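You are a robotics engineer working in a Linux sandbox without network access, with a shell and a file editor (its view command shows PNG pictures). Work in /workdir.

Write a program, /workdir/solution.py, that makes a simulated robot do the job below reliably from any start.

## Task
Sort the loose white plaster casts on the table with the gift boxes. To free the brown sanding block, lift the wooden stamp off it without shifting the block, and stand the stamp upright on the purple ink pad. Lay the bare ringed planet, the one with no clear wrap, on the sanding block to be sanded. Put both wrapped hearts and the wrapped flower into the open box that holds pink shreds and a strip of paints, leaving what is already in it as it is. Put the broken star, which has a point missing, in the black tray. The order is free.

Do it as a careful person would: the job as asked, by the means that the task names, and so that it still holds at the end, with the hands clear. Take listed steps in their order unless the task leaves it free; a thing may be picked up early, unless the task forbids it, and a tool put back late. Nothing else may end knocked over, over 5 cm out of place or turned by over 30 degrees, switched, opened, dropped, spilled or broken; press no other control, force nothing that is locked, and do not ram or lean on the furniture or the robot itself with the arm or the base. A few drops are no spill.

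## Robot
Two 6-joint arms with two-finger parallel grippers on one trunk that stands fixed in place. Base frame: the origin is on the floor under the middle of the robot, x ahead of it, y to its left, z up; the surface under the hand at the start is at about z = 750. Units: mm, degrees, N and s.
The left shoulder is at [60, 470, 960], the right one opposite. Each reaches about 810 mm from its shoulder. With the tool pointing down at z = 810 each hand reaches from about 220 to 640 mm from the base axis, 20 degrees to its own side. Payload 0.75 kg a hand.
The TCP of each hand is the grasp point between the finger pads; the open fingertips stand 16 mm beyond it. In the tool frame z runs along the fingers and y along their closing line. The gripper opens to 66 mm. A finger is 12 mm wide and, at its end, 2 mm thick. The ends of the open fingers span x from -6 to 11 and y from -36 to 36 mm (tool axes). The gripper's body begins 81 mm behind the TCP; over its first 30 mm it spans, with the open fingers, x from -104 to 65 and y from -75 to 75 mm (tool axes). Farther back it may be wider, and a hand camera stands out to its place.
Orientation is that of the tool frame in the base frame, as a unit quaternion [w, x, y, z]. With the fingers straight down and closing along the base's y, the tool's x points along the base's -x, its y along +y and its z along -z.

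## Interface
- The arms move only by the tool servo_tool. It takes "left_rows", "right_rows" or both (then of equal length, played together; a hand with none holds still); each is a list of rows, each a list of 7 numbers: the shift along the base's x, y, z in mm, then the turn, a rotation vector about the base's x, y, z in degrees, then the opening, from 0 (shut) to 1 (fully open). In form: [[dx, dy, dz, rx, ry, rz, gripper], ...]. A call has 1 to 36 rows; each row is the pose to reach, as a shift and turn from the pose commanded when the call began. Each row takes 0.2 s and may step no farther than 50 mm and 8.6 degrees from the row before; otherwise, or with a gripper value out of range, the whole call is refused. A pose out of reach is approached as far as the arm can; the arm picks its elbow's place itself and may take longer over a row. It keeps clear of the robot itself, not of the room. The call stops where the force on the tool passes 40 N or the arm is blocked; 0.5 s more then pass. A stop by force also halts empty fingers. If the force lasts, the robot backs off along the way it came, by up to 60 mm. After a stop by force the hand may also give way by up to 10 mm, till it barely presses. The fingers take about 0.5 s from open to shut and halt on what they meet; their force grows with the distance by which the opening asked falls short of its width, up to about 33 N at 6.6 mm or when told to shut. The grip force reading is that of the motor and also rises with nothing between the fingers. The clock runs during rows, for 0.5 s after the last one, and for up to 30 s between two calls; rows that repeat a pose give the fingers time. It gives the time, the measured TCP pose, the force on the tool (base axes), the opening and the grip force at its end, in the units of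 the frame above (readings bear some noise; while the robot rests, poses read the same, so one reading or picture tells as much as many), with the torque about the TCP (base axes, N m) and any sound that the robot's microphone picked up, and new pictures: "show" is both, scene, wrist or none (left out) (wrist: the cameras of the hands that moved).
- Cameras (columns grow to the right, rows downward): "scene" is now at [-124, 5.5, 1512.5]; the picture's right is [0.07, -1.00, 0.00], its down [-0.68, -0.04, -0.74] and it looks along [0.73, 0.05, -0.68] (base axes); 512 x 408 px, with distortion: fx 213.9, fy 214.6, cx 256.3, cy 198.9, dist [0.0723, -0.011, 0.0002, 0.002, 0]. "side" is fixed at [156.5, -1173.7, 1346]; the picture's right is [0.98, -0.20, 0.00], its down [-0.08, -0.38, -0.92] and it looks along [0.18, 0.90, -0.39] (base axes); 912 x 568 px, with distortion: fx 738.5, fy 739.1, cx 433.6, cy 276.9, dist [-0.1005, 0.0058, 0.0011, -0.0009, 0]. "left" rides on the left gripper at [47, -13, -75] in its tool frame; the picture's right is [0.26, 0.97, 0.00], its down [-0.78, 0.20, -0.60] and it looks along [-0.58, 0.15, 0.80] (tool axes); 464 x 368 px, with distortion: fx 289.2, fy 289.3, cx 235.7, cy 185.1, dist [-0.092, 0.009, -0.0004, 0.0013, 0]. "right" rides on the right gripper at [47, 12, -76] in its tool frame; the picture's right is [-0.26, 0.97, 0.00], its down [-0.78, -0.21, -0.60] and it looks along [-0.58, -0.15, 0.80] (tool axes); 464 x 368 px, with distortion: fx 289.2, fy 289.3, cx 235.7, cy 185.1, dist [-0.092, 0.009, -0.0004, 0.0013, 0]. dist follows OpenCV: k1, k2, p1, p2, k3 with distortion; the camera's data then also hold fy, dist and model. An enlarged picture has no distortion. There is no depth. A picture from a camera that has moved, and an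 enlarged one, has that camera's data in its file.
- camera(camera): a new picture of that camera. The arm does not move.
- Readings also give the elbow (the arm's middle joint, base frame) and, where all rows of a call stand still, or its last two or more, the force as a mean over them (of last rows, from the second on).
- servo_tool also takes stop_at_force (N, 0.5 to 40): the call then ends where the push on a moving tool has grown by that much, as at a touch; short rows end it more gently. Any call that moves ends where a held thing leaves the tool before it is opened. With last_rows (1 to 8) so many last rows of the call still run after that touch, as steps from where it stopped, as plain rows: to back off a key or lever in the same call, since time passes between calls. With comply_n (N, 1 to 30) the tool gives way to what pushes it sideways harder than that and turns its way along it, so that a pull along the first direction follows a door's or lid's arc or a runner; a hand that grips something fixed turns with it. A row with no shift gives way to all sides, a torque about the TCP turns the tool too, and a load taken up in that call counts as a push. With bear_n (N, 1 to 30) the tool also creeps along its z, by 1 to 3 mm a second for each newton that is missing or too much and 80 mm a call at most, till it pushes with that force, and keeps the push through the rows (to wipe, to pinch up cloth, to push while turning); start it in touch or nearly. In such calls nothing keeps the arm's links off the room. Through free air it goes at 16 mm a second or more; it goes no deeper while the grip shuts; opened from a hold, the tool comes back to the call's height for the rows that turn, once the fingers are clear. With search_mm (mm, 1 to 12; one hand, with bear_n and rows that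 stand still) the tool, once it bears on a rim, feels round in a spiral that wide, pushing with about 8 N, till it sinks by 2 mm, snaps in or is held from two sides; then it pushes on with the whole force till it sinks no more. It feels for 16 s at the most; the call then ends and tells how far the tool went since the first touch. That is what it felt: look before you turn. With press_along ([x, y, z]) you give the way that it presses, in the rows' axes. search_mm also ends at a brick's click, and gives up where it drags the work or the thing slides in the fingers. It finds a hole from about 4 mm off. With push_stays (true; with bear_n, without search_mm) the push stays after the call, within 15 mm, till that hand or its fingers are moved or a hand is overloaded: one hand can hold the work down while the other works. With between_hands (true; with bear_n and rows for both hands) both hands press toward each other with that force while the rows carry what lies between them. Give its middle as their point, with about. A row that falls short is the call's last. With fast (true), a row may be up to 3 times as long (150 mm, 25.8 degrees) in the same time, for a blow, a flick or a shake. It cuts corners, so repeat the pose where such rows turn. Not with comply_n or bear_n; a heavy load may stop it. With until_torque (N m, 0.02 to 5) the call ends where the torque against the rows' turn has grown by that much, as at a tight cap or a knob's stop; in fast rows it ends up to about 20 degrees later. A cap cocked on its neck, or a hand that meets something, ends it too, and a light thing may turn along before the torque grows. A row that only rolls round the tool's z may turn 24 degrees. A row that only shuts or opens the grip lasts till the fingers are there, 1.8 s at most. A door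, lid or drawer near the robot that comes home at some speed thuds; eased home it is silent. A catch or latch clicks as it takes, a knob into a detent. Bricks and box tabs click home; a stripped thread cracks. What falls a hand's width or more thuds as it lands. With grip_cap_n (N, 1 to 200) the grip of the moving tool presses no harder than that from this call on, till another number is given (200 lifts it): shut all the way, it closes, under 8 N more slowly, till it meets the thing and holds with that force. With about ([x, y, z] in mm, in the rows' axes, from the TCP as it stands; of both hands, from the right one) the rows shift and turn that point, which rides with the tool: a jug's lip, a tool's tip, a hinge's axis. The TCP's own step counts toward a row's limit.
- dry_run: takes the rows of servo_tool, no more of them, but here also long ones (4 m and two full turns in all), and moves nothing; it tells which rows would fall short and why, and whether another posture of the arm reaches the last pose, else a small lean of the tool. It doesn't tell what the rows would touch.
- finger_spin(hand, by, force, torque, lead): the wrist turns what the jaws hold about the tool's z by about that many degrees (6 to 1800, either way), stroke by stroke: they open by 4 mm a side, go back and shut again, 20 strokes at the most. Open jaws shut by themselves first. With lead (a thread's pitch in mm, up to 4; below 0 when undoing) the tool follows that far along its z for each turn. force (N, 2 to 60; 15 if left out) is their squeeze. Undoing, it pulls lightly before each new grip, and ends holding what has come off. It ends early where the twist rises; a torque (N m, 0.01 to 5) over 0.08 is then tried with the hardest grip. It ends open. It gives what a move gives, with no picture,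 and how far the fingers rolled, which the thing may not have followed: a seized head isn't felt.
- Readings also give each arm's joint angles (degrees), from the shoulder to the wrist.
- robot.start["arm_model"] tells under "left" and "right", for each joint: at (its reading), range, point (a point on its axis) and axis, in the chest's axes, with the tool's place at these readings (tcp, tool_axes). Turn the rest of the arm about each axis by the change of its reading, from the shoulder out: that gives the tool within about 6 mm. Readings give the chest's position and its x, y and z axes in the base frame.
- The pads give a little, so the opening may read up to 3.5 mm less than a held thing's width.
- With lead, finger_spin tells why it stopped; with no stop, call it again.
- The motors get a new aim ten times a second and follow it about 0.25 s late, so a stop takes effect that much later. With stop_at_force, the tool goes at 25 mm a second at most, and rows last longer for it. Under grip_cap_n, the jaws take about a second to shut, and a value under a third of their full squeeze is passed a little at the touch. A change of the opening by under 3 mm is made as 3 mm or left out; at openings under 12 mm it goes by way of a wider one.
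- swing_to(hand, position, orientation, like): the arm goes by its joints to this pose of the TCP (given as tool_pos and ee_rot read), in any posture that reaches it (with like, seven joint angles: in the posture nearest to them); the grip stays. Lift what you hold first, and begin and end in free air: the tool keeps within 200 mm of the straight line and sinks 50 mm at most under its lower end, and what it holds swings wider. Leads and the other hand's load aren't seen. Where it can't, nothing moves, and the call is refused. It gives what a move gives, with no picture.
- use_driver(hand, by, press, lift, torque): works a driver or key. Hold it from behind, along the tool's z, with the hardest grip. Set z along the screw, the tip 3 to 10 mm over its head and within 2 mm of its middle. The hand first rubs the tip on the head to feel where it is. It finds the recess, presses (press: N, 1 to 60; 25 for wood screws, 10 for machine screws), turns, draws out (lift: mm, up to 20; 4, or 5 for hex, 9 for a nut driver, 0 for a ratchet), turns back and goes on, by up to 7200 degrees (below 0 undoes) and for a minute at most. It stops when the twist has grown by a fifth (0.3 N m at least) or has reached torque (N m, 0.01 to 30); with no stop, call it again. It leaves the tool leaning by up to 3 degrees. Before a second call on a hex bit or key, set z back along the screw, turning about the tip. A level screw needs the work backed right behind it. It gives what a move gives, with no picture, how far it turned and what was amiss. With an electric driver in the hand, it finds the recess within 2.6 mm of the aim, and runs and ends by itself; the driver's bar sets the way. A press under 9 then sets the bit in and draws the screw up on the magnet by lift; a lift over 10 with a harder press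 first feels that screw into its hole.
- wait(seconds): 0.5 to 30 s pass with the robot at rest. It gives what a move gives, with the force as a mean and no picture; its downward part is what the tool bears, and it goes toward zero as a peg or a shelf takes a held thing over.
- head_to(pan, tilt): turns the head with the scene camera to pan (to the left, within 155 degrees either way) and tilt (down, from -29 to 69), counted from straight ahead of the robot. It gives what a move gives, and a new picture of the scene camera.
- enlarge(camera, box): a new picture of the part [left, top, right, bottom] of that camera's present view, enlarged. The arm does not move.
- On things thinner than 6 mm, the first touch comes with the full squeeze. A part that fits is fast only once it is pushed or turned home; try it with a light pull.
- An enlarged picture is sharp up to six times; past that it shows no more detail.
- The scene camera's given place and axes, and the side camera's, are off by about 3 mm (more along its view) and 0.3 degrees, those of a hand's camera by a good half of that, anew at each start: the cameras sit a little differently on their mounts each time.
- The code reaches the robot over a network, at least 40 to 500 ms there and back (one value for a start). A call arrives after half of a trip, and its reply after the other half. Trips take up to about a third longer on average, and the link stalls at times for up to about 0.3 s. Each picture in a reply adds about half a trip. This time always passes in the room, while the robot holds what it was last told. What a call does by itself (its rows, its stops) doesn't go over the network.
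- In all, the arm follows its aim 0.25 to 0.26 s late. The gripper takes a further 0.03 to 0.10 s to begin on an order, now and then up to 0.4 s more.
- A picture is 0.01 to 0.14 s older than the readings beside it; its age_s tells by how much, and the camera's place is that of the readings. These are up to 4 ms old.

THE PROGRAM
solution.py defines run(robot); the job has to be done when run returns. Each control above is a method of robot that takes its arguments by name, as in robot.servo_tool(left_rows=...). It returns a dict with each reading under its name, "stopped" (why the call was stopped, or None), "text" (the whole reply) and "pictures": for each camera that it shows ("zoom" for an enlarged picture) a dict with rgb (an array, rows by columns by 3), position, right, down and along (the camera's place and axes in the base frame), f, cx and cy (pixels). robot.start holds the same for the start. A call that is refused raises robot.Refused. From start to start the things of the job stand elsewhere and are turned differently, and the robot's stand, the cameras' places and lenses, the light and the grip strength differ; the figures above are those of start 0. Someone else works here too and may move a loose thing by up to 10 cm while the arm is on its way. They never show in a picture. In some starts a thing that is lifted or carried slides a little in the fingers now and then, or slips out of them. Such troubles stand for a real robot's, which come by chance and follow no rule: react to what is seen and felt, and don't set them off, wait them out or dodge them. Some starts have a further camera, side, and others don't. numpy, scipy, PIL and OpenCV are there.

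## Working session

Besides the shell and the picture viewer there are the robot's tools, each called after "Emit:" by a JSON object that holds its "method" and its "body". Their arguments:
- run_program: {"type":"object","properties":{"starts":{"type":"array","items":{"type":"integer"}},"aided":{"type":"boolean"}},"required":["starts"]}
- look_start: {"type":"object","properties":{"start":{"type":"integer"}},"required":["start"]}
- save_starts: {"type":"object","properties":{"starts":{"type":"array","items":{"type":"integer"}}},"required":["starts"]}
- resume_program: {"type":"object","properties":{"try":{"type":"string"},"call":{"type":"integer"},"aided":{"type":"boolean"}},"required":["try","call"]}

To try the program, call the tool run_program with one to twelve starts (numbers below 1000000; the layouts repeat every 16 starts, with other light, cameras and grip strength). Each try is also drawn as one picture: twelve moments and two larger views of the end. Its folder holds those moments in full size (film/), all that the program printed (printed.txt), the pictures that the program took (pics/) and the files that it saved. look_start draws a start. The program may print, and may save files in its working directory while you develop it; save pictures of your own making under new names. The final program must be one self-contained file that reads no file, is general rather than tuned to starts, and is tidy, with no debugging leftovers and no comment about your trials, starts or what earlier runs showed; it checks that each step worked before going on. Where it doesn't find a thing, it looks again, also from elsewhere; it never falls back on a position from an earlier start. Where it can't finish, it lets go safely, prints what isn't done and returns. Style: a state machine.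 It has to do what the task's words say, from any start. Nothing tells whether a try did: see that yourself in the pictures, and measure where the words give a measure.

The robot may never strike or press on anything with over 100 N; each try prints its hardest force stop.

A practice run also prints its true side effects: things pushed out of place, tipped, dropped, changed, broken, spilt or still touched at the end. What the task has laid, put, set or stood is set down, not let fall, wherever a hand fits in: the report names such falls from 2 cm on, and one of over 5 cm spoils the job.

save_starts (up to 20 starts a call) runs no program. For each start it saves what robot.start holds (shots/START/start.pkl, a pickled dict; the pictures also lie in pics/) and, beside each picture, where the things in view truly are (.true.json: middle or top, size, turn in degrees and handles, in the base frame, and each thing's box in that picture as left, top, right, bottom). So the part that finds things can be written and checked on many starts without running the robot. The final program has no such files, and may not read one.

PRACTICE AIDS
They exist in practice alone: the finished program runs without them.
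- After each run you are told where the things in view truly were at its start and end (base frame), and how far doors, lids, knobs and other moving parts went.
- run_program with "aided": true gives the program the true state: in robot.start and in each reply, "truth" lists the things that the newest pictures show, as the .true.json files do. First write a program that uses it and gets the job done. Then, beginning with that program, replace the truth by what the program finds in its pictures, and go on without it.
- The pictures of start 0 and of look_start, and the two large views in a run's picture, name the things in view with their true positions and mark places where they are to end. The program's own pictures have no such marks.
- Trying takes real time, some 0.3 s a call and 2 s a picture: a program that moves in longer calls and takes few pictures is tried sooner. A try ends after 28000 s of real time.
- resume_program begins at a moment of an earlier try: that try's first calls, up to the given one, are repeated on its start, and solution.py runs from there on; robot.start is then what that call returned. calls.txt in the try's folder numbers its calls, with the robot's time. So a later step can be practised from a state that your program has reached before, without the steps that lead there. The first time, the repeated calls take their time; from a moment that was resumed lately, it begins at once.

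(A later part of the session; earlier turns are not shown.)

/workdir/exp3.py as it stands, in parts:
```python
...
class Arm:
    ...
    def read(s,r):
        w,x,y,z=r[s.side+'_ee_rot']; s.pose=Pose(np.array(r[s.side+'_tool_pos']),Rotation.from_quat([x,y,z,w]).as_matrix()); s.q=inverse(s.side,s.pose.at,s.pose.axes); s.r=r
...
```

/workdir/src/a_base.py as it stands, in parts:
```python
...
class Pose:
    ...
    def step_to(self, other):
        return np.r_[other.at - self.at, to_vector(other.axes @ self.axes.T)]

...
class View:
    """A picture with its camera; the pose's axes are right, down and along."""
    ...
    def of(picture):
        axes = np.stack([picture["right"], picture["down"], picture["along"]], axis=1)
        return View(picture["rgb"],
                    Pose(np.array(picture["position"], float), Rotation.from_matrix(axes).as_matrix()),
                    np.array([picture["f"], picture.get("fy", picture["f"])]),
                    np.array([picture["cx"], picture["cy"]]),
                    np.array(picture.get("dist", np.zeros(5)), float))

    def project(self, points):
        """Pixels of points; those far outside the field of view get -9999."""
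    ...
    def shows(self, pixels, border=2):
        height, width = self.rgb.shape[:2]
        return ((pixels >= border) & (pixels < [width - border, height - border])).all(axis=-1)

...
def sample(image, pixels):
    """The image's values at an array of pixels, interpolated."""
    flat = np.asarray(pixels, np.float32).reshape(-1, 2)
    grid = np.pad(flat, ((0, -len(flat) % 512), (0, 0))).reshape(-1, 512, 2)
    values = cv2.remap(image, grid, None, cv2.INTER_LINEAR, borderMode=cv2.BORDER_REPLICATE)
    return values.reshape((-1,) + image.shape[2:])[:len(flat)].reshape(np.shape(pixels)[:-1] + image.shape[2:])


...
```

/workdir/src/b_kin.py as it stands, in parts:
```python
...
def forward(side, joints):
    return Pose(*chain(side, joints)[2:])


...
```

```bash
cd /workdir; cat runs/005*/printed.txt | cut -c1-200; cat > an6.py <<'E'
import pickle,glob,json
exec(open('src/a_base.py').read()); exec(open('src/b_kin.py').read())
np.set_printoptions(precision=2,suppress=True,linewidth=200)
G={}
for f in sorted(glob.glob('runs/005*/log.pkl')):
    D=pickle.load(open(f,'rb'))
    for side in ('left','right'):
        o={}
        for e in D['log']:
            if e['side']!=side or e['tag'] in('','wait'): continue
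            o.setdefault(e['tag'],[]).append(forward(side,e['want']).step_to(forward(side,e['q'])))
        if 'first' in o:
            print(f,side,*[(k,np.sqrt(np.mean(np.square(v),0))[:3].round(1).tolist()) for k,v in o.items()])
            print('   wait',[e['r'][side+'_tool_pos'] for e in D['log'] if e['side']==side and e['tag']=='wait'])
    box=np.array([t['top'] for t in D['truth'] if t['name']=='sample box'][0])
    for t in D['truth']:
        if t['name'] in('gift box','gift box lid'): G[(t['name'],tuple(np.array(t['centre'])-box*[1,1,0]))]=t.get('yaw')
for f in glob.glob('shots/*/pics/*.true.json'):
    T=json.load(open(f))['things']; b=[t['top'] for t in T if t['name']=='sample box']
    for t in T:
        if b and t['name']=='gift box': G[(t['name'],tuple(np.array(t['centre'])-np.array(b[0])*[1,1,0]))]=t.get('yaw')
print([(k[0][4:],tuple(int(x) for x in k[1]),v) for k,v in sorted(G.items())])
D=pickle.load(open('runs/005_start17/log.pkl','rb'))
for e in D['log']:
    if e['side']=='left' and e['tag'][:5] in('first','again'): print(e['tag'],'move',e['want']-e['q0'],'err',e['q']-e['want'])
ims=[]
for f in sorted(glob.glob('runs/005*/log.pkl')):
    D=pickle.load(open(f,'rb')); box=np.array([t['top'] for t in D['truth'] if t['name']=='sample box'][0])
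    xs=box[0]+np.arange(250,-70,-1.);ys=box[1]+np.arange(480,-800,-1.)
    X=np.stack([*np.meshgrid(xs,ys,indexing='ij'),np.full((len(xs),len(ys)),750.)],-1); M=np.zeros(X.shape,np.uint8)
    for z in D['Z']:
        v=View.of(z); px=v.project(X); ok=v.shows(px); M[ok]=sample(v.rgb,px)[ok]
    ims.append(M[40:,:,::-1])
cv2.imwrite('v/a.png',np.vstack(ims))
E
python3 an6.py
```

```text
runs/005_start17/log.pkl left ('cal', [0.8, 0.7, 1.0]) ('first', [0.7, 0.2, 0.7]) ('again0', [1.5, 1.0, 1.0]) ('again1', [1.3, 0.9, 0.8])
   wait [[388.4, 309.6, 875.8], [388.2, 309.7, 875.3], [388.0, 309.8, 875.0]]
runs/005_start17/log.pkl right ('cal', [1.2, 1.2, 1.9]) ('first', [1.3, 0.5, 0.7]) ('again0', [1.1, 0.9, 1.4]) ('again1', [1.2, 0.8, 1.4])
   wait [[384.4, -446.3, 870.7], [384.8, -446.4, 870.9], [385.1, -446.3, 871.0]]
runs/005_start19/log.pkl left ('cal', [0.9, 0.3, 1.5]) ('first', [1.0, 1.2, 2.5]) ('again0', [1.1, 0.7, 1.1]) ('again1', [1.6, 1.1, 1.4])
   wait [[377.0, 273.7, 869.9], [377.4, 273.9, 870.1], [377.7, 273.9, 870.3]]
runs/005_start19/log.pkl right ('cal', [1.4, 1.1, 1.2]) ('first', [1.7, 0.5, 0.8]) ('again0', [2.9, 0.7, 1.8]) ('again1', [2.4, 0.7, 1.5])
   wait [[371.9, -496.1, 885.7], [371.6, -496.0, 885.7], [371.4, -495.9, 885.7]]
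runs/005_start23/log.pkl left ('cal', [0.5, 0.7, 1.1]) ('first', [1.6, 1.2, 1.9]) ('again0', [1.5, 1.1, 1.6]) ('again1', [1.3, 1.0, 1.1])
   wait [[385.9, 310.2, 875.1], [385.7, 310.4, 875.1], [385.4, 310.4, 874.9]]
runs/005_start23/log.pkl right ('cal', [0.6, 0.9, 0.8]) ('first', [0.8, 0.7, 0.9]) ('again0', [1.1, 0.5, 0.7]) ('again1', [0.5, 0.6, 0.5])
   wait [[384.3, -446.7, 870.2], [384.0, -446.7, 870.2], [383.7, -446.6, 870.0]]
[(' box', (191, 422, 948), -1.0), (' box', (210, 307, 948), 180.0), (' box', (210, 435, 892), 1.0), (' box', (215, -297, 892), -2.0), (' box', (221, -51, 948), -180.0), (' box', (230, 68, 948), 0.0), (' box lid', (191, 406, 965), None), (' box lid', (210, 323, 965), None), (' box lid', (210, 419, 909), None), (' box lid', (211, 419, 909), None), (' box lid', (214, -313, 909), None), (' box lid', (218, 300, 909), None), (' box lid', (221, -35, 965), None), (' box lid', (230, 52, 965), None), (' box lid', (233, 166, 965), None)]
first move [ 0.52  2.7  -1.05  0.43 -1.83 -0.14] err [ 0.1   0.05 -0.35 -0.23  0.45 -0.03]
again0 move [-0.1  -0.05  0.35  0.23 -0.45  0.03] err [-0.17 -0.12  0.54  0.04 -0.66 -0.27]
again1 move [ 0.17  0.12 -0.54 -0.04  0.66  0.27] err [-0.17  0.06 -0.14  0.37  0.18 -0.3 ]
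first move [ 0.77 -3.44  1.94 -0.96  1.27  1.54] err [ 0.2   0.16 -0.24 -0.68  0.56  0.84]
again0 move [-0.2  -0.16  0.24  0.68 -0.56 -0.84] err [-0.   -0.12  0.2   0.03 -0.29 -0.05]
again1 move [ 0.    0.12 -0.2  -0.03  0.29  0.05] err [-0.37  0.04 -0.27  0.17  0.39 -0.44]
first move [ 1.23  1.79 -1.23 -0.38 -0.84  1.4 ] err [ 0.29 -0.11 -0.07 -0.54 -0.11  0.68]
again0 move [-0.29  0.11  0.07  0.54  0.11 -0.68] err [-0.07 -0.03  0.39  0.24 -0.05 -0.27]
again1 move [ 0.07  0.03 -0.39 -0.24  0.05  0.27] err [ 0.15  0.1  -0.28 -0.04  0.1   0.19]
first move [-0.28 -0.81  2.16  0.37 -1.23 -0.72] err [ 0.01 -0.01  0.02 -0.06 -0.11 -0.18]
again0 move [-0.01  0.01 -0.02  0.06  0.11  0.18] err [-0.29 -0.09  0.22  0.53  0.3  -0.43]
again1 move [ 0.29  0.09 -0.22 -0.53 -0.3   0.43] err [ 0.04  0.03 -0.2   0.15 -0.38 -0.2 ]
first move [-3.27  0.97 -2.47  0.52  2.52 -3.23] err [ 0.03 -0.16  0.13  0.14 -0.26 -0.2 ]
again0 move [-0.03  0.16 -0.13 -0.14  0.26  0.2 ] err [-0.01  0.02 -0.19 -0.8   0.16  0.92]
again1 move [ 0.01 -0.02  0.19  0.8  -0.16 -0.92] err [-0.17  0.29 -0.16  0.59  0.25 -0.68]
```

View /workdir/v/a.png

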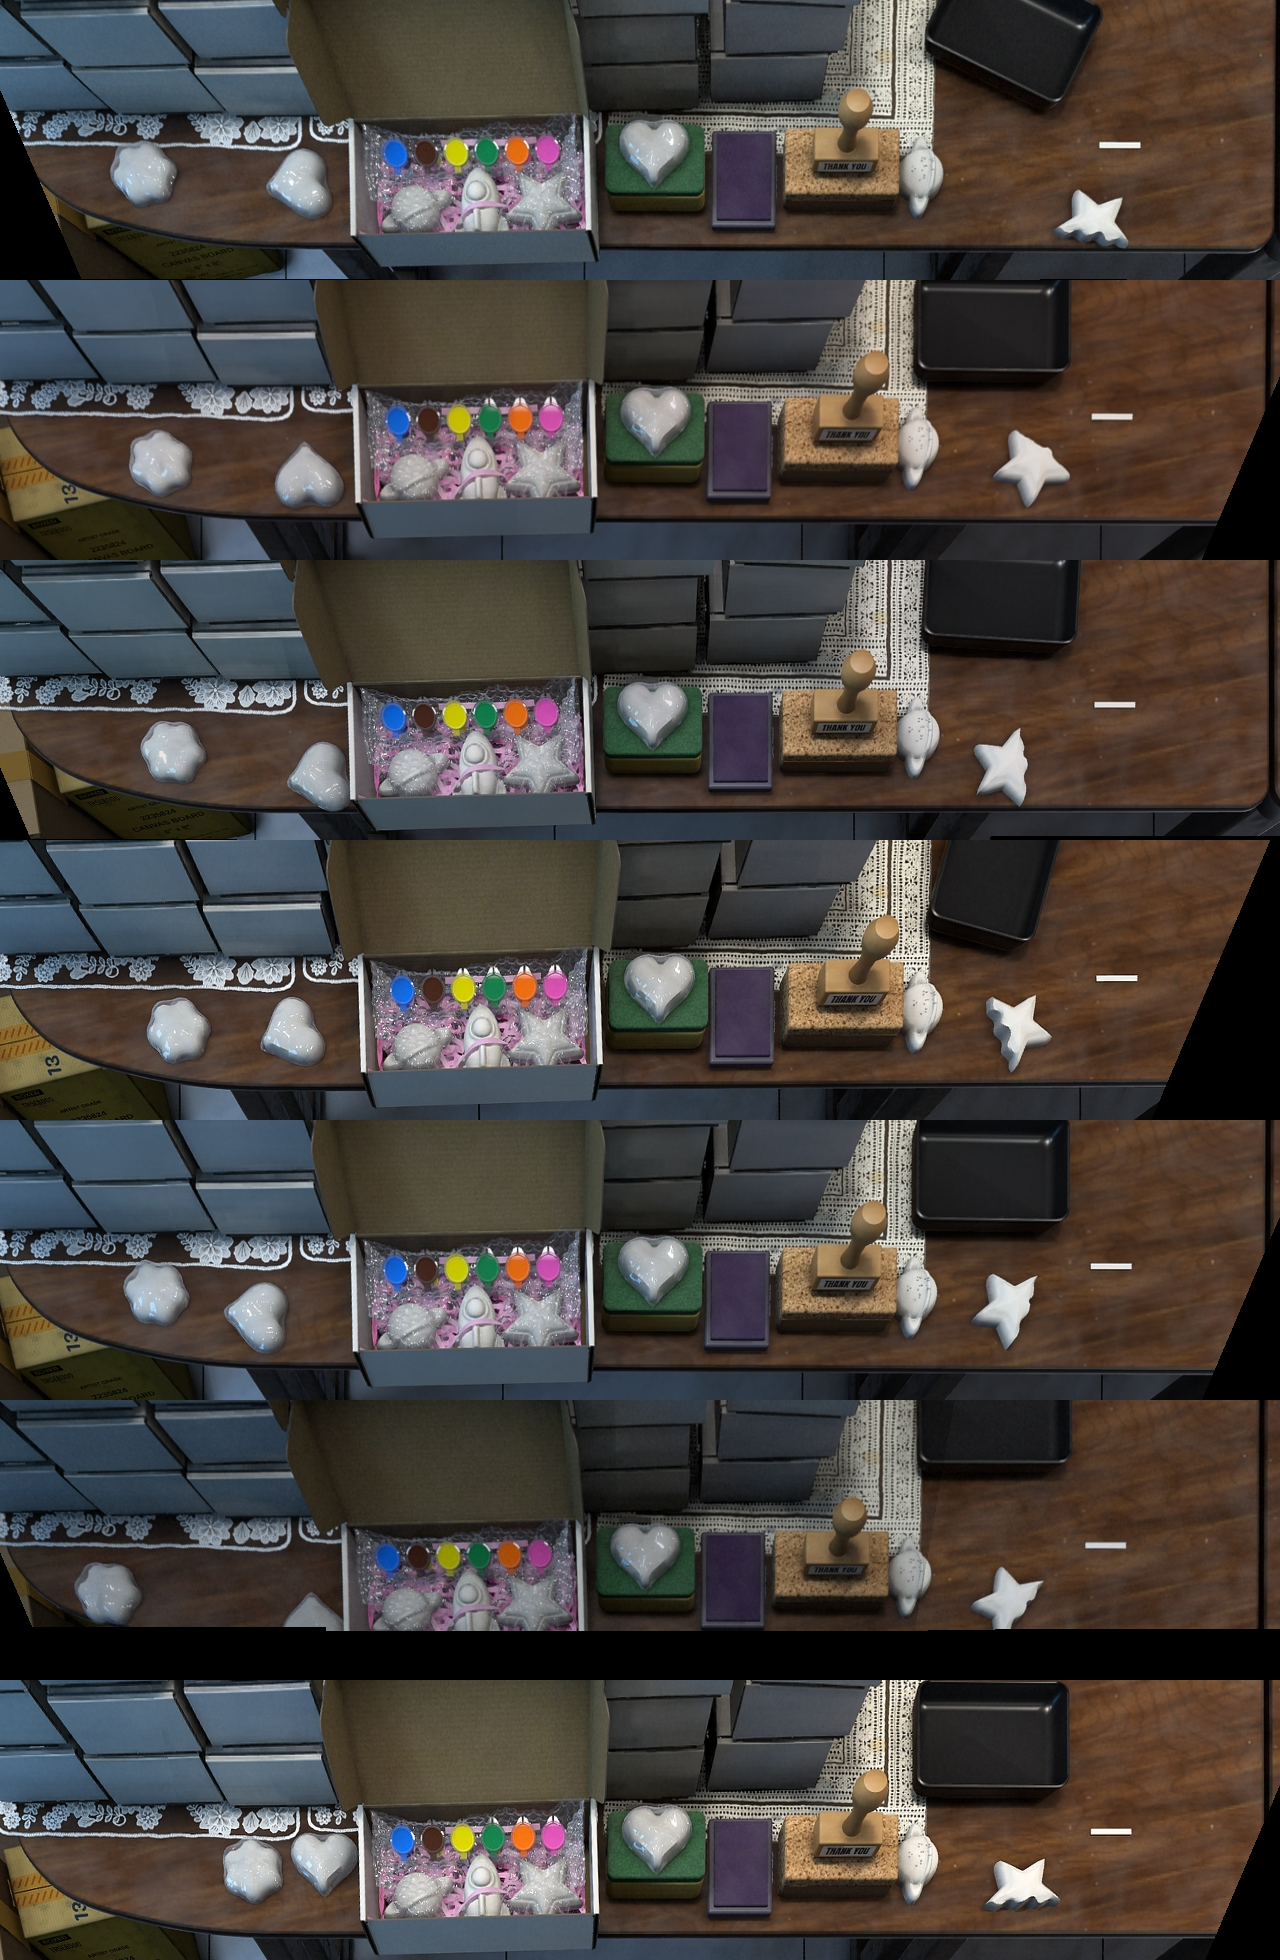

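```bash
cd /workdir; ls; cat src/a_base.py src/b_kin.py
```

```text
V13.pkl
an1.py
an2.py
an3.py
an4.py
an5.py
an6.py
cal.pkl
devlib.py
exp1.py
exp2.py
exp3.py
mont.py
pics
reg0.py
runs
shots
solution.py
src
start0
tab.py
v
"""Sorts plaster casts on a table with two soft, roughly calibrated arms.

The head camera maps the table and finds the things by their outlines. Each
hand learns where it truly is by matching its own pictures to that map. Every
grasp and carry is planned against a model of the hand and of what stands
around it. A state machine (class Job) runs the steps and checks each of them.

Units are mm and degrees, in the robot's base frame unless noted.
"""
import itertools
from dataclasses import dataclass, field, replace

import cv2
import numpy as np
from scipy.spatial.transform import Rotation

TABLE_Z = 750.0
UP = np.array([0.0, 0.0, 1.0])


# --------------------------------------------------------------------------
# Geometry
# --------------------------------------------------------------------------

def turn_about(axis, degrees):
    """Rotation matrices about the x (0), y (1) or z (2) axis."""
    angle = np.radians(degrees)
    i, j = (axis + 1) % 3, (axis + 2) % 3
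    out = np.zeros(np.shape(angle) + (3, 3))
    out[..., axis, axis] = 1.0
    out[..., i, i] = out[..., j, j] = np.cos(angle)
    out[..., j, i] = np.sin(angle)
    out[..., i, j] = -np.sin(angle)
    return out


def from_vector(degrees):
    return Rotation.from_rotvec(degrees, degrees=True).as_matrix()


def to_vector(matrix):
    return Rotation.from_matrix(matrix).as_rotvec(degrees=True)


def wrap(degrees, period=360.0):
    return (degrees + period / 2) % period - period / 2


def unit(vectors):
    return vectors / (np.linalg.norm(vectors, axis=-1, keepdims=True) + 1e-9)


@dataclass(frozen=True)
class Pose:
    """A place and an orientation (its columns are the frame's axes)."""
    at: np.ndarray
    axes: np.ndarray

    @staticmethod
    def level(x, y, z, yaw):
        return Pose(np.array([x, y, z], float), turn_about(2, yaw))

    @property
    def yaw(self):
        return float(np.degrees(np.arctan2(self.axes[1, 0], self.axes[0, 0])))

    def __matmul__(self, other):
        return Pose(self.at + self.axes @ other.at, self.axes @ other.axes)

    def inverse(self):
        return Pose(-self.axes.T @ self.at, self.axes.T)

    def to_base(self, points):
        return np.asarray(points, float) @ self.axes.T + self.at

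    def to_local(self, points):
        return (np.asarray(points, float) - self.at) @ self.axes

    def shifted(self, shift):
        return Pose(self.at + shift, self.axes)

    def nudged(self, step):
        """Shifted by step[:3] and turned by the rotation vector step[3:]."""
        return Pose(self.at + step[:3], from_vector(step[3:]) @ self.axes)

    def step_to(self, other):
        return np.r_[other.at - self.at, to_vector(other.axes @ self.axes.T)]

    def line_to(self, other, mm=10.0, degrees=4.0):
        """Evenly spaced poses up to the other one, without this one."""
        step = self.step_to(other)
        count = int(np.ceil(max(np.linalg.norm(step[:3]) / mm, np.linalg.norm(step[3:]) / degrees, 1)))
        return [self.nudged(step * k / count) for k in range(1, count + 1)]


@dataclass(frozen=True)
class View:
    """A picture with its camera; the pose's axes are right, down and along."""
    rgb: np.ndarray
    pose: Pose
    focal: np.ndarray
    centre: np.ndarray
    dist: np.ndarray

    @staticmethod
    def of(picture):
        axes = np.stack([picture["right"], picture["down"], picture["along"]], axis=1)
        return View(picture["rgb"],
                    Pose(np.array(picture["position"], float), Rotation.from_matrix(axes).as_matrix()),
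                    np.array([picture["f"], picture.get("fy", picture["f"])]),
                    np.array([picture["cx"], picture["cy"]]),
                    np.array(picture.get("dist", np.zeros(5)), float))

    def project(self, points):
        """Pixels of points; those far outside the field of view get -9999."""
        local = self.pose.to_local(points)
        depth = np.maximum(local[..., 2], 1e-3)
        x, y = local[..., 0] / depth, local[..., 1] / depth
        r2 = x * x + y * y
        k1, k2, p1, p2 = self.dist[:4]
        scale = 1 + k1 * r2 + k2 * r2 * r2
        bent = np.stack([x * scale + 2 * p1 * x * y + p2 * (r2 + 2 * x * x),
                         y * scale + p1 * (r2 + 2 * y * y) + 2 * p2 * x * y], axis=-1)
        return np.where(r2[..., None] < 2.5, bent * self.focal + self.centre, -9999.0)

    def shows(self, pixels, border=2):
        height, width = self.rgb.shape[:2]
        return ((pixels >= border) & (pixels < [width - border, height - border])).all(axis=-1)

    def on_plane(self, pixels, z):
        """Where the rays through the pixels meet the level plane at height z."""
        matrix = np.array([[self.focal[0], 0, self.centre[0]], [0, self.focal[1], self.centre[1]], [0, 0, 1]])
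        flat = cv2.undistortPoints(np.asarray(pixels, float).reshape(-1, 1, 2), matrix, self.dist)[:, 0]
        rays = np.c_[flat, np.ones(len(flat))] @ self.pose.axes.T
        points = self.pose.at + rays * ((z - self.pose.at[2]) / rays[:, 2:])
        return points.reshape(np.shape(pixels)[:-1] + (3,))


def sample(image, pixels):
    """The image's values at an array of pixels, interpolated."""
    flat = np.asarray(pixels, np.float32).reshape(-1, 2)
    grid = np.pad(flat, ((0, -len(flat) % 512), (0, 0))).reshape(-1, 512, 2)
    values = cv2.remap(image, grid, None, cv2.INTER_LINEAR, borderMode=cv2.BORDER_REPLICATE)
    return values.reshape((-1,) + image.shape[2:])[:len(flat)].reshape(np.shape(pixels)[:-1] + image.shape[2:])


def blur(image, sigma):
    return cv2.GaussianBlur(image, (0, 0), sigma)


def disc(radius):
    return cv2.getStructuringElement(cv2.MORPH_ELLIPSE, (2 * radius + 1, 2 * radius + 1))


class Trouble(Exception):
    """A step didn't go as planned; the job looks again and tries anew."""


# --------------------------------------------------------------------------
# Arm kinematics: waist, shoulder, elbow, forearm roll, wrist pitch, hand spin
# --------------------------------------------------------------------------

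UPPER_ARM, ELBOW_BEND, FOREARM, WRIST_TO_TCP = 305.85, 11.22, 300.0, 200.0
SHOULDERS = {"left": np.array([60.0, 470.0, 960.0]), "right": np.array([60.0, -470.0, 960.0])}
JOINT_LOW = np.array([-175.0, -104.0, 2.0, -175.0, -105.0, -175.0])
JOINT_HIGH = np.array([175.0, 70.0, 178.0, 175.0, 126.0, 175.0])
WRIST_TO_TOOL = turn_about(1, 90.0)


def chain(side, joints):
    """Elbow, wrist, TCP and tool axes for an array of joint angles."""
    q = np.asarray(joints, float)
    waist = turn_about(2, q[..., 0])
    elbow = SHOULDERS[side] + (waist @ turn_about(1, q[..., 1] + ELBOW_BEND))[..., 2] * UPPER_ARM
    forearm = waist @ turn_about(1, q[..., 1] + q[..., 2] - 90.0)
    wrist = elbow + forearm[..., 0] * FOREARM
    axes = forearm @ turn_about(0, q[..., 3]) @ turn_about(1, q[..., 4]) @ turn_about(0, q[..., 5]) @ WRIST_TO_TOOL
    return elbow, wrist, wrist + axes[..., 2] * WRIST_TO_TCP, axes


def forward(side, joints):
    return Pose(*chain(side, joints)[2:])


def inverse(side, at, axes):
    """Joint angles (elbow up, wrist bent down) for arrays of poses; NaN beyond reach."""
    wrist = at - axes[..., 2] * WRIST_TO_TCP - SHOULDERS[side]
    waist = np.degrees(np.arctan2(wrist[..., 1], wrist[..., 0]))
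    out, height = np.hypot(wrist[..., 0], wrist[..., 1]), wrist[..., 2]
    span = np.hypot(out, height)
    cosine = (UPPER_ARM ** 2 + span ** 2 - FOREARM ** 2) / (2 * UPPER_ARM * span)
    rise = np.arctan2(height, out) + np.arccos(np.where(np.abs(cosine) < 1, cosine, np.nan))
    slope = np.degrees(np.arctan2(height - UPPER_ARM * np.sin(rise), out - UPPER_ARM * np.cos(rise)))
    shoulder = 90.0 - np.degrees(rise) - ELBOW_BEND
    rest = np.swapaxes(turn_about(2, waist) @ turn_about(1, -slope), -1, -2) @ axes @ WRIST_TO_TOOL.T
    return np.stack([waist, shoulder, 90.0 - slope - shoulder,
                     np.degrees(np.arctan2(rest[..., 1, 0], -rest[..., 2, 0])),
                     np.degrees(np.arccos(np.clip(rest[..., 0, 0], -1, 1))),
                     np.degrees(np.arctan2(rest[..., 0, 1], rest[..., 0, 2]))], axis=-1)


def hand_axes(yaw, lean=0.0, cant=0.0):
    """Tool axes: fingers down, leaned about their closing line, canted across it, then turned.

    At yaw 0 the fingers close along y and a positive lean tips the hand toward the robot.
    """
    return turn_about(2, yaw) @ turn_about(0, cant) @ turn_about(1, 180.0 - lean)
```

```bash
cd /workdir; cat exp3.py; cat reg0.py; cat mont.py; cat tab.py
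```

```text
import pickle
LAG_RISING=np.array([0.18,0.12,0.1,0.15,0.25,0.25]); LAG_FALLING=np.array([-0.2,-1.5,-0.98,-0.25,-0.42,-0.25])
class Arm:
    def __init__(s,robot,side,log):
        s.robot,s.side,s.log=robot,side,log; s.read(robot.start); s.grip=1
        s.command=Pose(s.pose.at+[0,0,9],hand_axes(0))
    def read(s,r):
        w,x,y,z=r[s.side+'_ee_rot']; s.pose=Pose(np.array(r[s.side+'_tool_pos']),Rotation.from_quat([x,y,z,w]).as_matrix()); s.q=inverse(s.side,s.pose.at,s.pose.axes); s.r=r
    def follow(s,path,hold=1,gain=0.0,tag='',**kw):
        for i in range(0,len(path),20):
            part=path[i:i+20]; prev=s.q; lag=inverse(s.side,s.command.at,s.command.axes)-s.q; rows=[]; q0=s.q
            for q in part:
                d=q-prev; lag=np.where(d>0.03,LAG_RISING,np.where(d<-0.03,LAG_FALLING,lag)); prev=np.where(abs(d)>0.03,q,prev)
                c=forward(s.side,q+lag); rows.append([*s.command.step_to(c).tolist(),s.grip])
            last=i+20>=len(path)
            r=s.robot.servo_tool(**{s.side+'_rows':rows+[rows[-1]]*hold*last},**(kw if last else {}))
            s.read(r)
            if r['stopped'] or 'short' in r['text']: print('!!',r['stopped'],[l for l in r['text'].split('\n') if 'short' in l])
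            s.command=c
            s.log.append(dict(side=s.side,tag=tag if last else '',want=part[-1],q0=q0,q=s.q,lag=lag,r={k:v for k,v in r.items() if k!='truth'}))
            s.command=forward(s.side,part[-1]+lag+gain*(s.q-part[-1]))
        return r
    def swing(s,pose,mm=25,**kw):
        q1=inverse(s.side,pose.at,pose.axes); n=1
        while True:
            Q=s.q+(q1-s.q)*np.linspace(0,1,n+1)[:,None]; _,_,at,ax=chain(s.side,Q)
            if np.linalg.norm(np.diff(at,axis=0),axis=1).max()<mm and np.linalg.norm(to_vector(ax[1:]@np.swapaxes(ax[:-1],1,2)),axis=1).max()<5: break
            n+=1
        return s.follow(Q[1:],**kw)
def tiles(robot,head):
    out=[]
    for y in (495,165,-165,-495):
        u,v=head.project([440,y,760]); half=256*head.focal[0]/1150; hv=half*0.8
        out.append(robot.enlarge(camera='scene',box=[int(u-half),int(v-hv),int(u+half),int(v+hv)])['pictures']['zoom'])
    return out
def run(robot):
    log=[]; arms=[Arm(robot,s,log) for s in ('left','right')]
    for a,sg in zip(arms,(1,-1)):
        a.swing(Pose(np.array([min(a.pose.at[0],320),a.pose.at[1],1080]),hand_axes(0)),gain=.6)
        a.swing(Pose(np.array([290,520*sg,1080]),hand_axes(0)),gain=.6)
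    r=robot.head_to(pan=0,tilt=55); sc=r['pictures']['scene']
    Z=tiles(robot,View.of(sc))
    r=robot.camera(camera='scene'); truth=r['truth']+robot.start['truth']
    box=np.array([t['top'] for t in truth if t['name']=='sample box'][0]); wall=box[0]+104
    rng=np.random.default_rng(int(box[0]+box[1]))
    for a,y in zip(arms,(box[1]+240,box[1]-520)):
        for yaw,lean,dx,z in ((0,-5,-100,940),(50,10,-125,900),(-50,10,-125,900),(95*(1 if a.side=='left' else -1),0,-110,890)):
            a.swing(Pose(np.array([max(wall+dx,290),y,z]),hand_axes(yaw,lean)),show='wrist',gain=.6,tag='cal')
        if robot.start['pictures']['scene']['f']<215:
            c=np.array([wall-100,y,880]); a.swing(Pose(c,hand_axes(0,15)),gain=.6)
            for k in range(5):
                t=Pose(c+rng.uniform(-12,12,3),hand_axes(0,15))
                a.swing(t,mm=5,gain=.6,tag='first')
                for i in range(2): a.swing(t,mm=2,gain=.6,tag='again%d'%i)
            for k in range(3):
                r=robot.wait(seconds=0.7); a.read(r); log.append(dict(side=a.side,tag='wait',q=a.q,r=r))
        a.swing(Pose(np.array([290,y,1080]),hand_axes(0)),gain=.6)
    pickle.dump(dict(log=log,Z=Z,sc=sc,truth=truth,start={k:v for k,v in robot.start.items() if k!='pictures'}),open('log.pkl','wb'))
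from devlib import *
from scipy.optimize import least_squares
def camR(p): return np.stack([p['right'],p['down'],p['along']],1)
def withpose(p,c,R):
    q=dict(p); q['position']=c; q['right'],q['down'],q['along']=R.T; return q
def ortho(p,xs,ys,z,img=None):
    X=np.stack([*np.meshgrid(xs,ys,indexing='ij'),np.full((len(xs),len(ys)),z)],-1)
    uv=proj(p,X).astype(np.float32); d=X-p['position']; zz=d@p['along']
    H,W=p['rgb'].shape[:2]
    ok=(zz>1)&(uv[...,0]>1)&(uv[...,0]<W-2)&(uv[...,1]>1)&(uv[...,1]<H-2)&(np.hypot(d@p['right'],d@p['down'])<1.35*zz)
    return cv2.remap(p['rgb'] if img is None else img,uv[...,0],uv[...,1],cv2.INTER_LINEAR)*(ok[...,None] if img is None else ok),ok
def hp(g,ok,s=5):
    g=np.log(g.astype(np.float32).mean(-1)+12); m=ok.astype(np.float32)
    b=lambda a,s: cv2.GaussianBlur(a*m,(0,0),s)/(cv2.GaussianBlur(m,(0,0),s)+1e-6)
    h=(b(g,0.9)-b(g,s)); return (h/np.sqrt(b(h*h,6)+0.015**2)*m).astype(np.float32)
XS=np.arange(250,680,1.);YS=np.arange(-640,680,1.)
def mosaic(Z):
    M=np.zeros((len(XS),len(YS),3),np.uint8);OK=np.zeros(M.shape[:2],bool)
    for z in Z:
        o,ok=ortho(z,XS,YS,750.5); M[ok]=o[ok]; OK|=ok
    return M,OK
def register(p,Mh,OK,verbose=False):
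    c=p['position'].copy();R=camR(p); rng=np.random.default_rng(0)
    for S in (30,8,3):
        q=withpose(p,c,R); o,ok=ortho(q,XS,YS,750.5); h=hp(o,ok); P=[];U=[];r=11
        good=cv2.erode((ok&OK).astype(np.uint8),np.ones((2*r+1,2*r+1)))
        for i in range(S+r,len(XS)-S-r-1,8):
            for j in range(S+r,len(YS)-S-r-1,8):
                if not good[i,j] or np.hypot(XS[i]-c[0],YS[j]-c[1])>260: continue
                t=h[i-r:i+r+1,j-r:j+r+1]
                m=cv2.matchTemplate(Mh[i-r-S:i+r+S+1,j-r-S:j+r+S+1],t,cv2.TM_CCOEFF_NORMED)
                a,b=np.unravel_index(m.argmax(),m.shape)
                if m[a,b]<0.6 or min(a,b)==0 or max(a,b)==2*S: continue
                da=0.5*(m[a-1,b]-m[a+1,b])/(m[a-1,b]-2*m[a,b]+m[a+1,b]); db=0.5*(m[a,b-1]-m[a,b+1])/(m[a,b-1]-2*m[a,b]+m[a,b+1])
                P.append([XS[i]+a-S+da,YS[j]+b-S+db,750.5]);U.append(proj(q,[XS[i],YS[j],750.5]))
        if len(P)<8: return None
        P=np.array(P);U=np.array(U);K=np.array([[p['f'],0,p['cx']],[0,p.get('fy',p['f']),p['cy']],[0,0,1]])
        okk,rvec,tvec,inl=cv2.solvePnPRansac(P,U,K,p.get('dist',np.zeros(5)),iterationsCount=2000,reprojectionError=3 if S>10 else 1.5,flags=cv2.SOLVEPNP_P3P)
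        if not okk: return None
        inl=inl[:,0]
        def res(x): return (proj(withpose(p,c+x[:3],rv(x[3:])@R),P[inl])-U[inl]).ravel()
        s=least_squares(res,np.zeros(6)); c=c+s.x[:3];R=rv(s.x[3:])@R
    return c,R,len(inl),len(P),np.sqrt(np.mean(s.fun**2)),P[inl]
if __name__=='__main__':
    np.set_printoptions(precision=1,suppress=True,linewidth=200)
    D=pickle.load(open('runs/003_start0/log.pkl','rb'))
    M,OK=mosaic(D['Z']);Mh=hp(M,OK)
    cv2.imwrite('v/a.png',np.vstack([M[::-1,::-1,::-1],np.repeat(np.clip(128+50*Mh[::-1,::-1,None],0,255).astype(np.uint8),3,2)]))
    for e in D['log']:
        if not e['r']['pictures']: continue
        s=e['side'];r=e['r'];p=r['pictures'][s]; o=register(p,Mh,OK)
        if o is None: print('fail'); continue
        c,R,n,N,rms,_=o; dR=R@camR(p).T; t=np.array(r[s+'_tool_pos']); Rt=q2R(r[s+'_ee_rot'])
        tt=c+dR@(t-p['position'])
        print(s[0],t,np.delete(r[s+'_joint angles'],2),'dTCP',tt-t,'dR',vr(dR),'tool',Rt.T@vr(dR),n,N,'%.2f'%rms)
import sys,cv2,numpy as np
def mont(files,out,cols=3,w=None,labels=True):
    ims=[cv2.imread(f) if isinstance(f,str) else f for f in files]
    if w is None: w=ims[0].shape[1]
    ims=[cv2.resize(i,(w,int(round(i.shape[0]*w/i.shape[1]))),interpolation=cv2.INTER_CUBIC if w>i.shape[1] else cv2.INTER_AREA) for i in ims]
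    h=max(i.shape[0] for i in ims)
    rows=(len(ims)+cols-1)//cols
    M=np.zeros((rows*h,cols*w,3),np.uint8)
    for k,i in enumerate(ims):
        M[k//cols*h:k//cols*h+i.shape[0],k%cols*w:k%cols*w+w]=i
        if labels and isinstance(files[k],str): cv2.putText(M,files[k][-26:-4],(k%cols*w+3,k//cols*h+14),0,0.45,(0,255,255),1)
    cv2.imwrite(out,M)
if __name__=='__main__':
    mont(sys.argv[4:],sys.argv[1],int(sys.argv[2]),int(sys.argv[3]))
import json,pickle,sys,glob,os
for s in sorted(int(x) for x in os.listdir('shots')):
    if len(sys.argv)>1 and str(s) not in sys.argv[1:]: continue
    st=pickle.load(open(f'shots/{s}/start.pkl','rb'))
    T={}
    for f in glob.glob(f'shots/{s}/pics/*.true.json'):
        for t in json.load(open(f))['things']:
            T[(t['name'],tuple(t.get('centre',t.get('top'))))]=t
    print('=== ',s,list(st['pictures']),'L',st['left_tool_pos'],'R',st['right_tool_pos'],'head',st['head pan, tilt'],'chest',st['chest position'], 'scenecam', st['pictures']['scene']['position'], st['pictures']['scene']['f'],st['pictures']['left']['f'])
    for k,t in sorted(T.items()):
        if 'pot' in k[0]: continue
        print('   %-26s'%k[0],k[1],t.get('size'),'yaw',t.get('yaw'),t.get('tilt'),t.get('foot_top_z'),t.get('now',''),t.get('pivot',''))
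```

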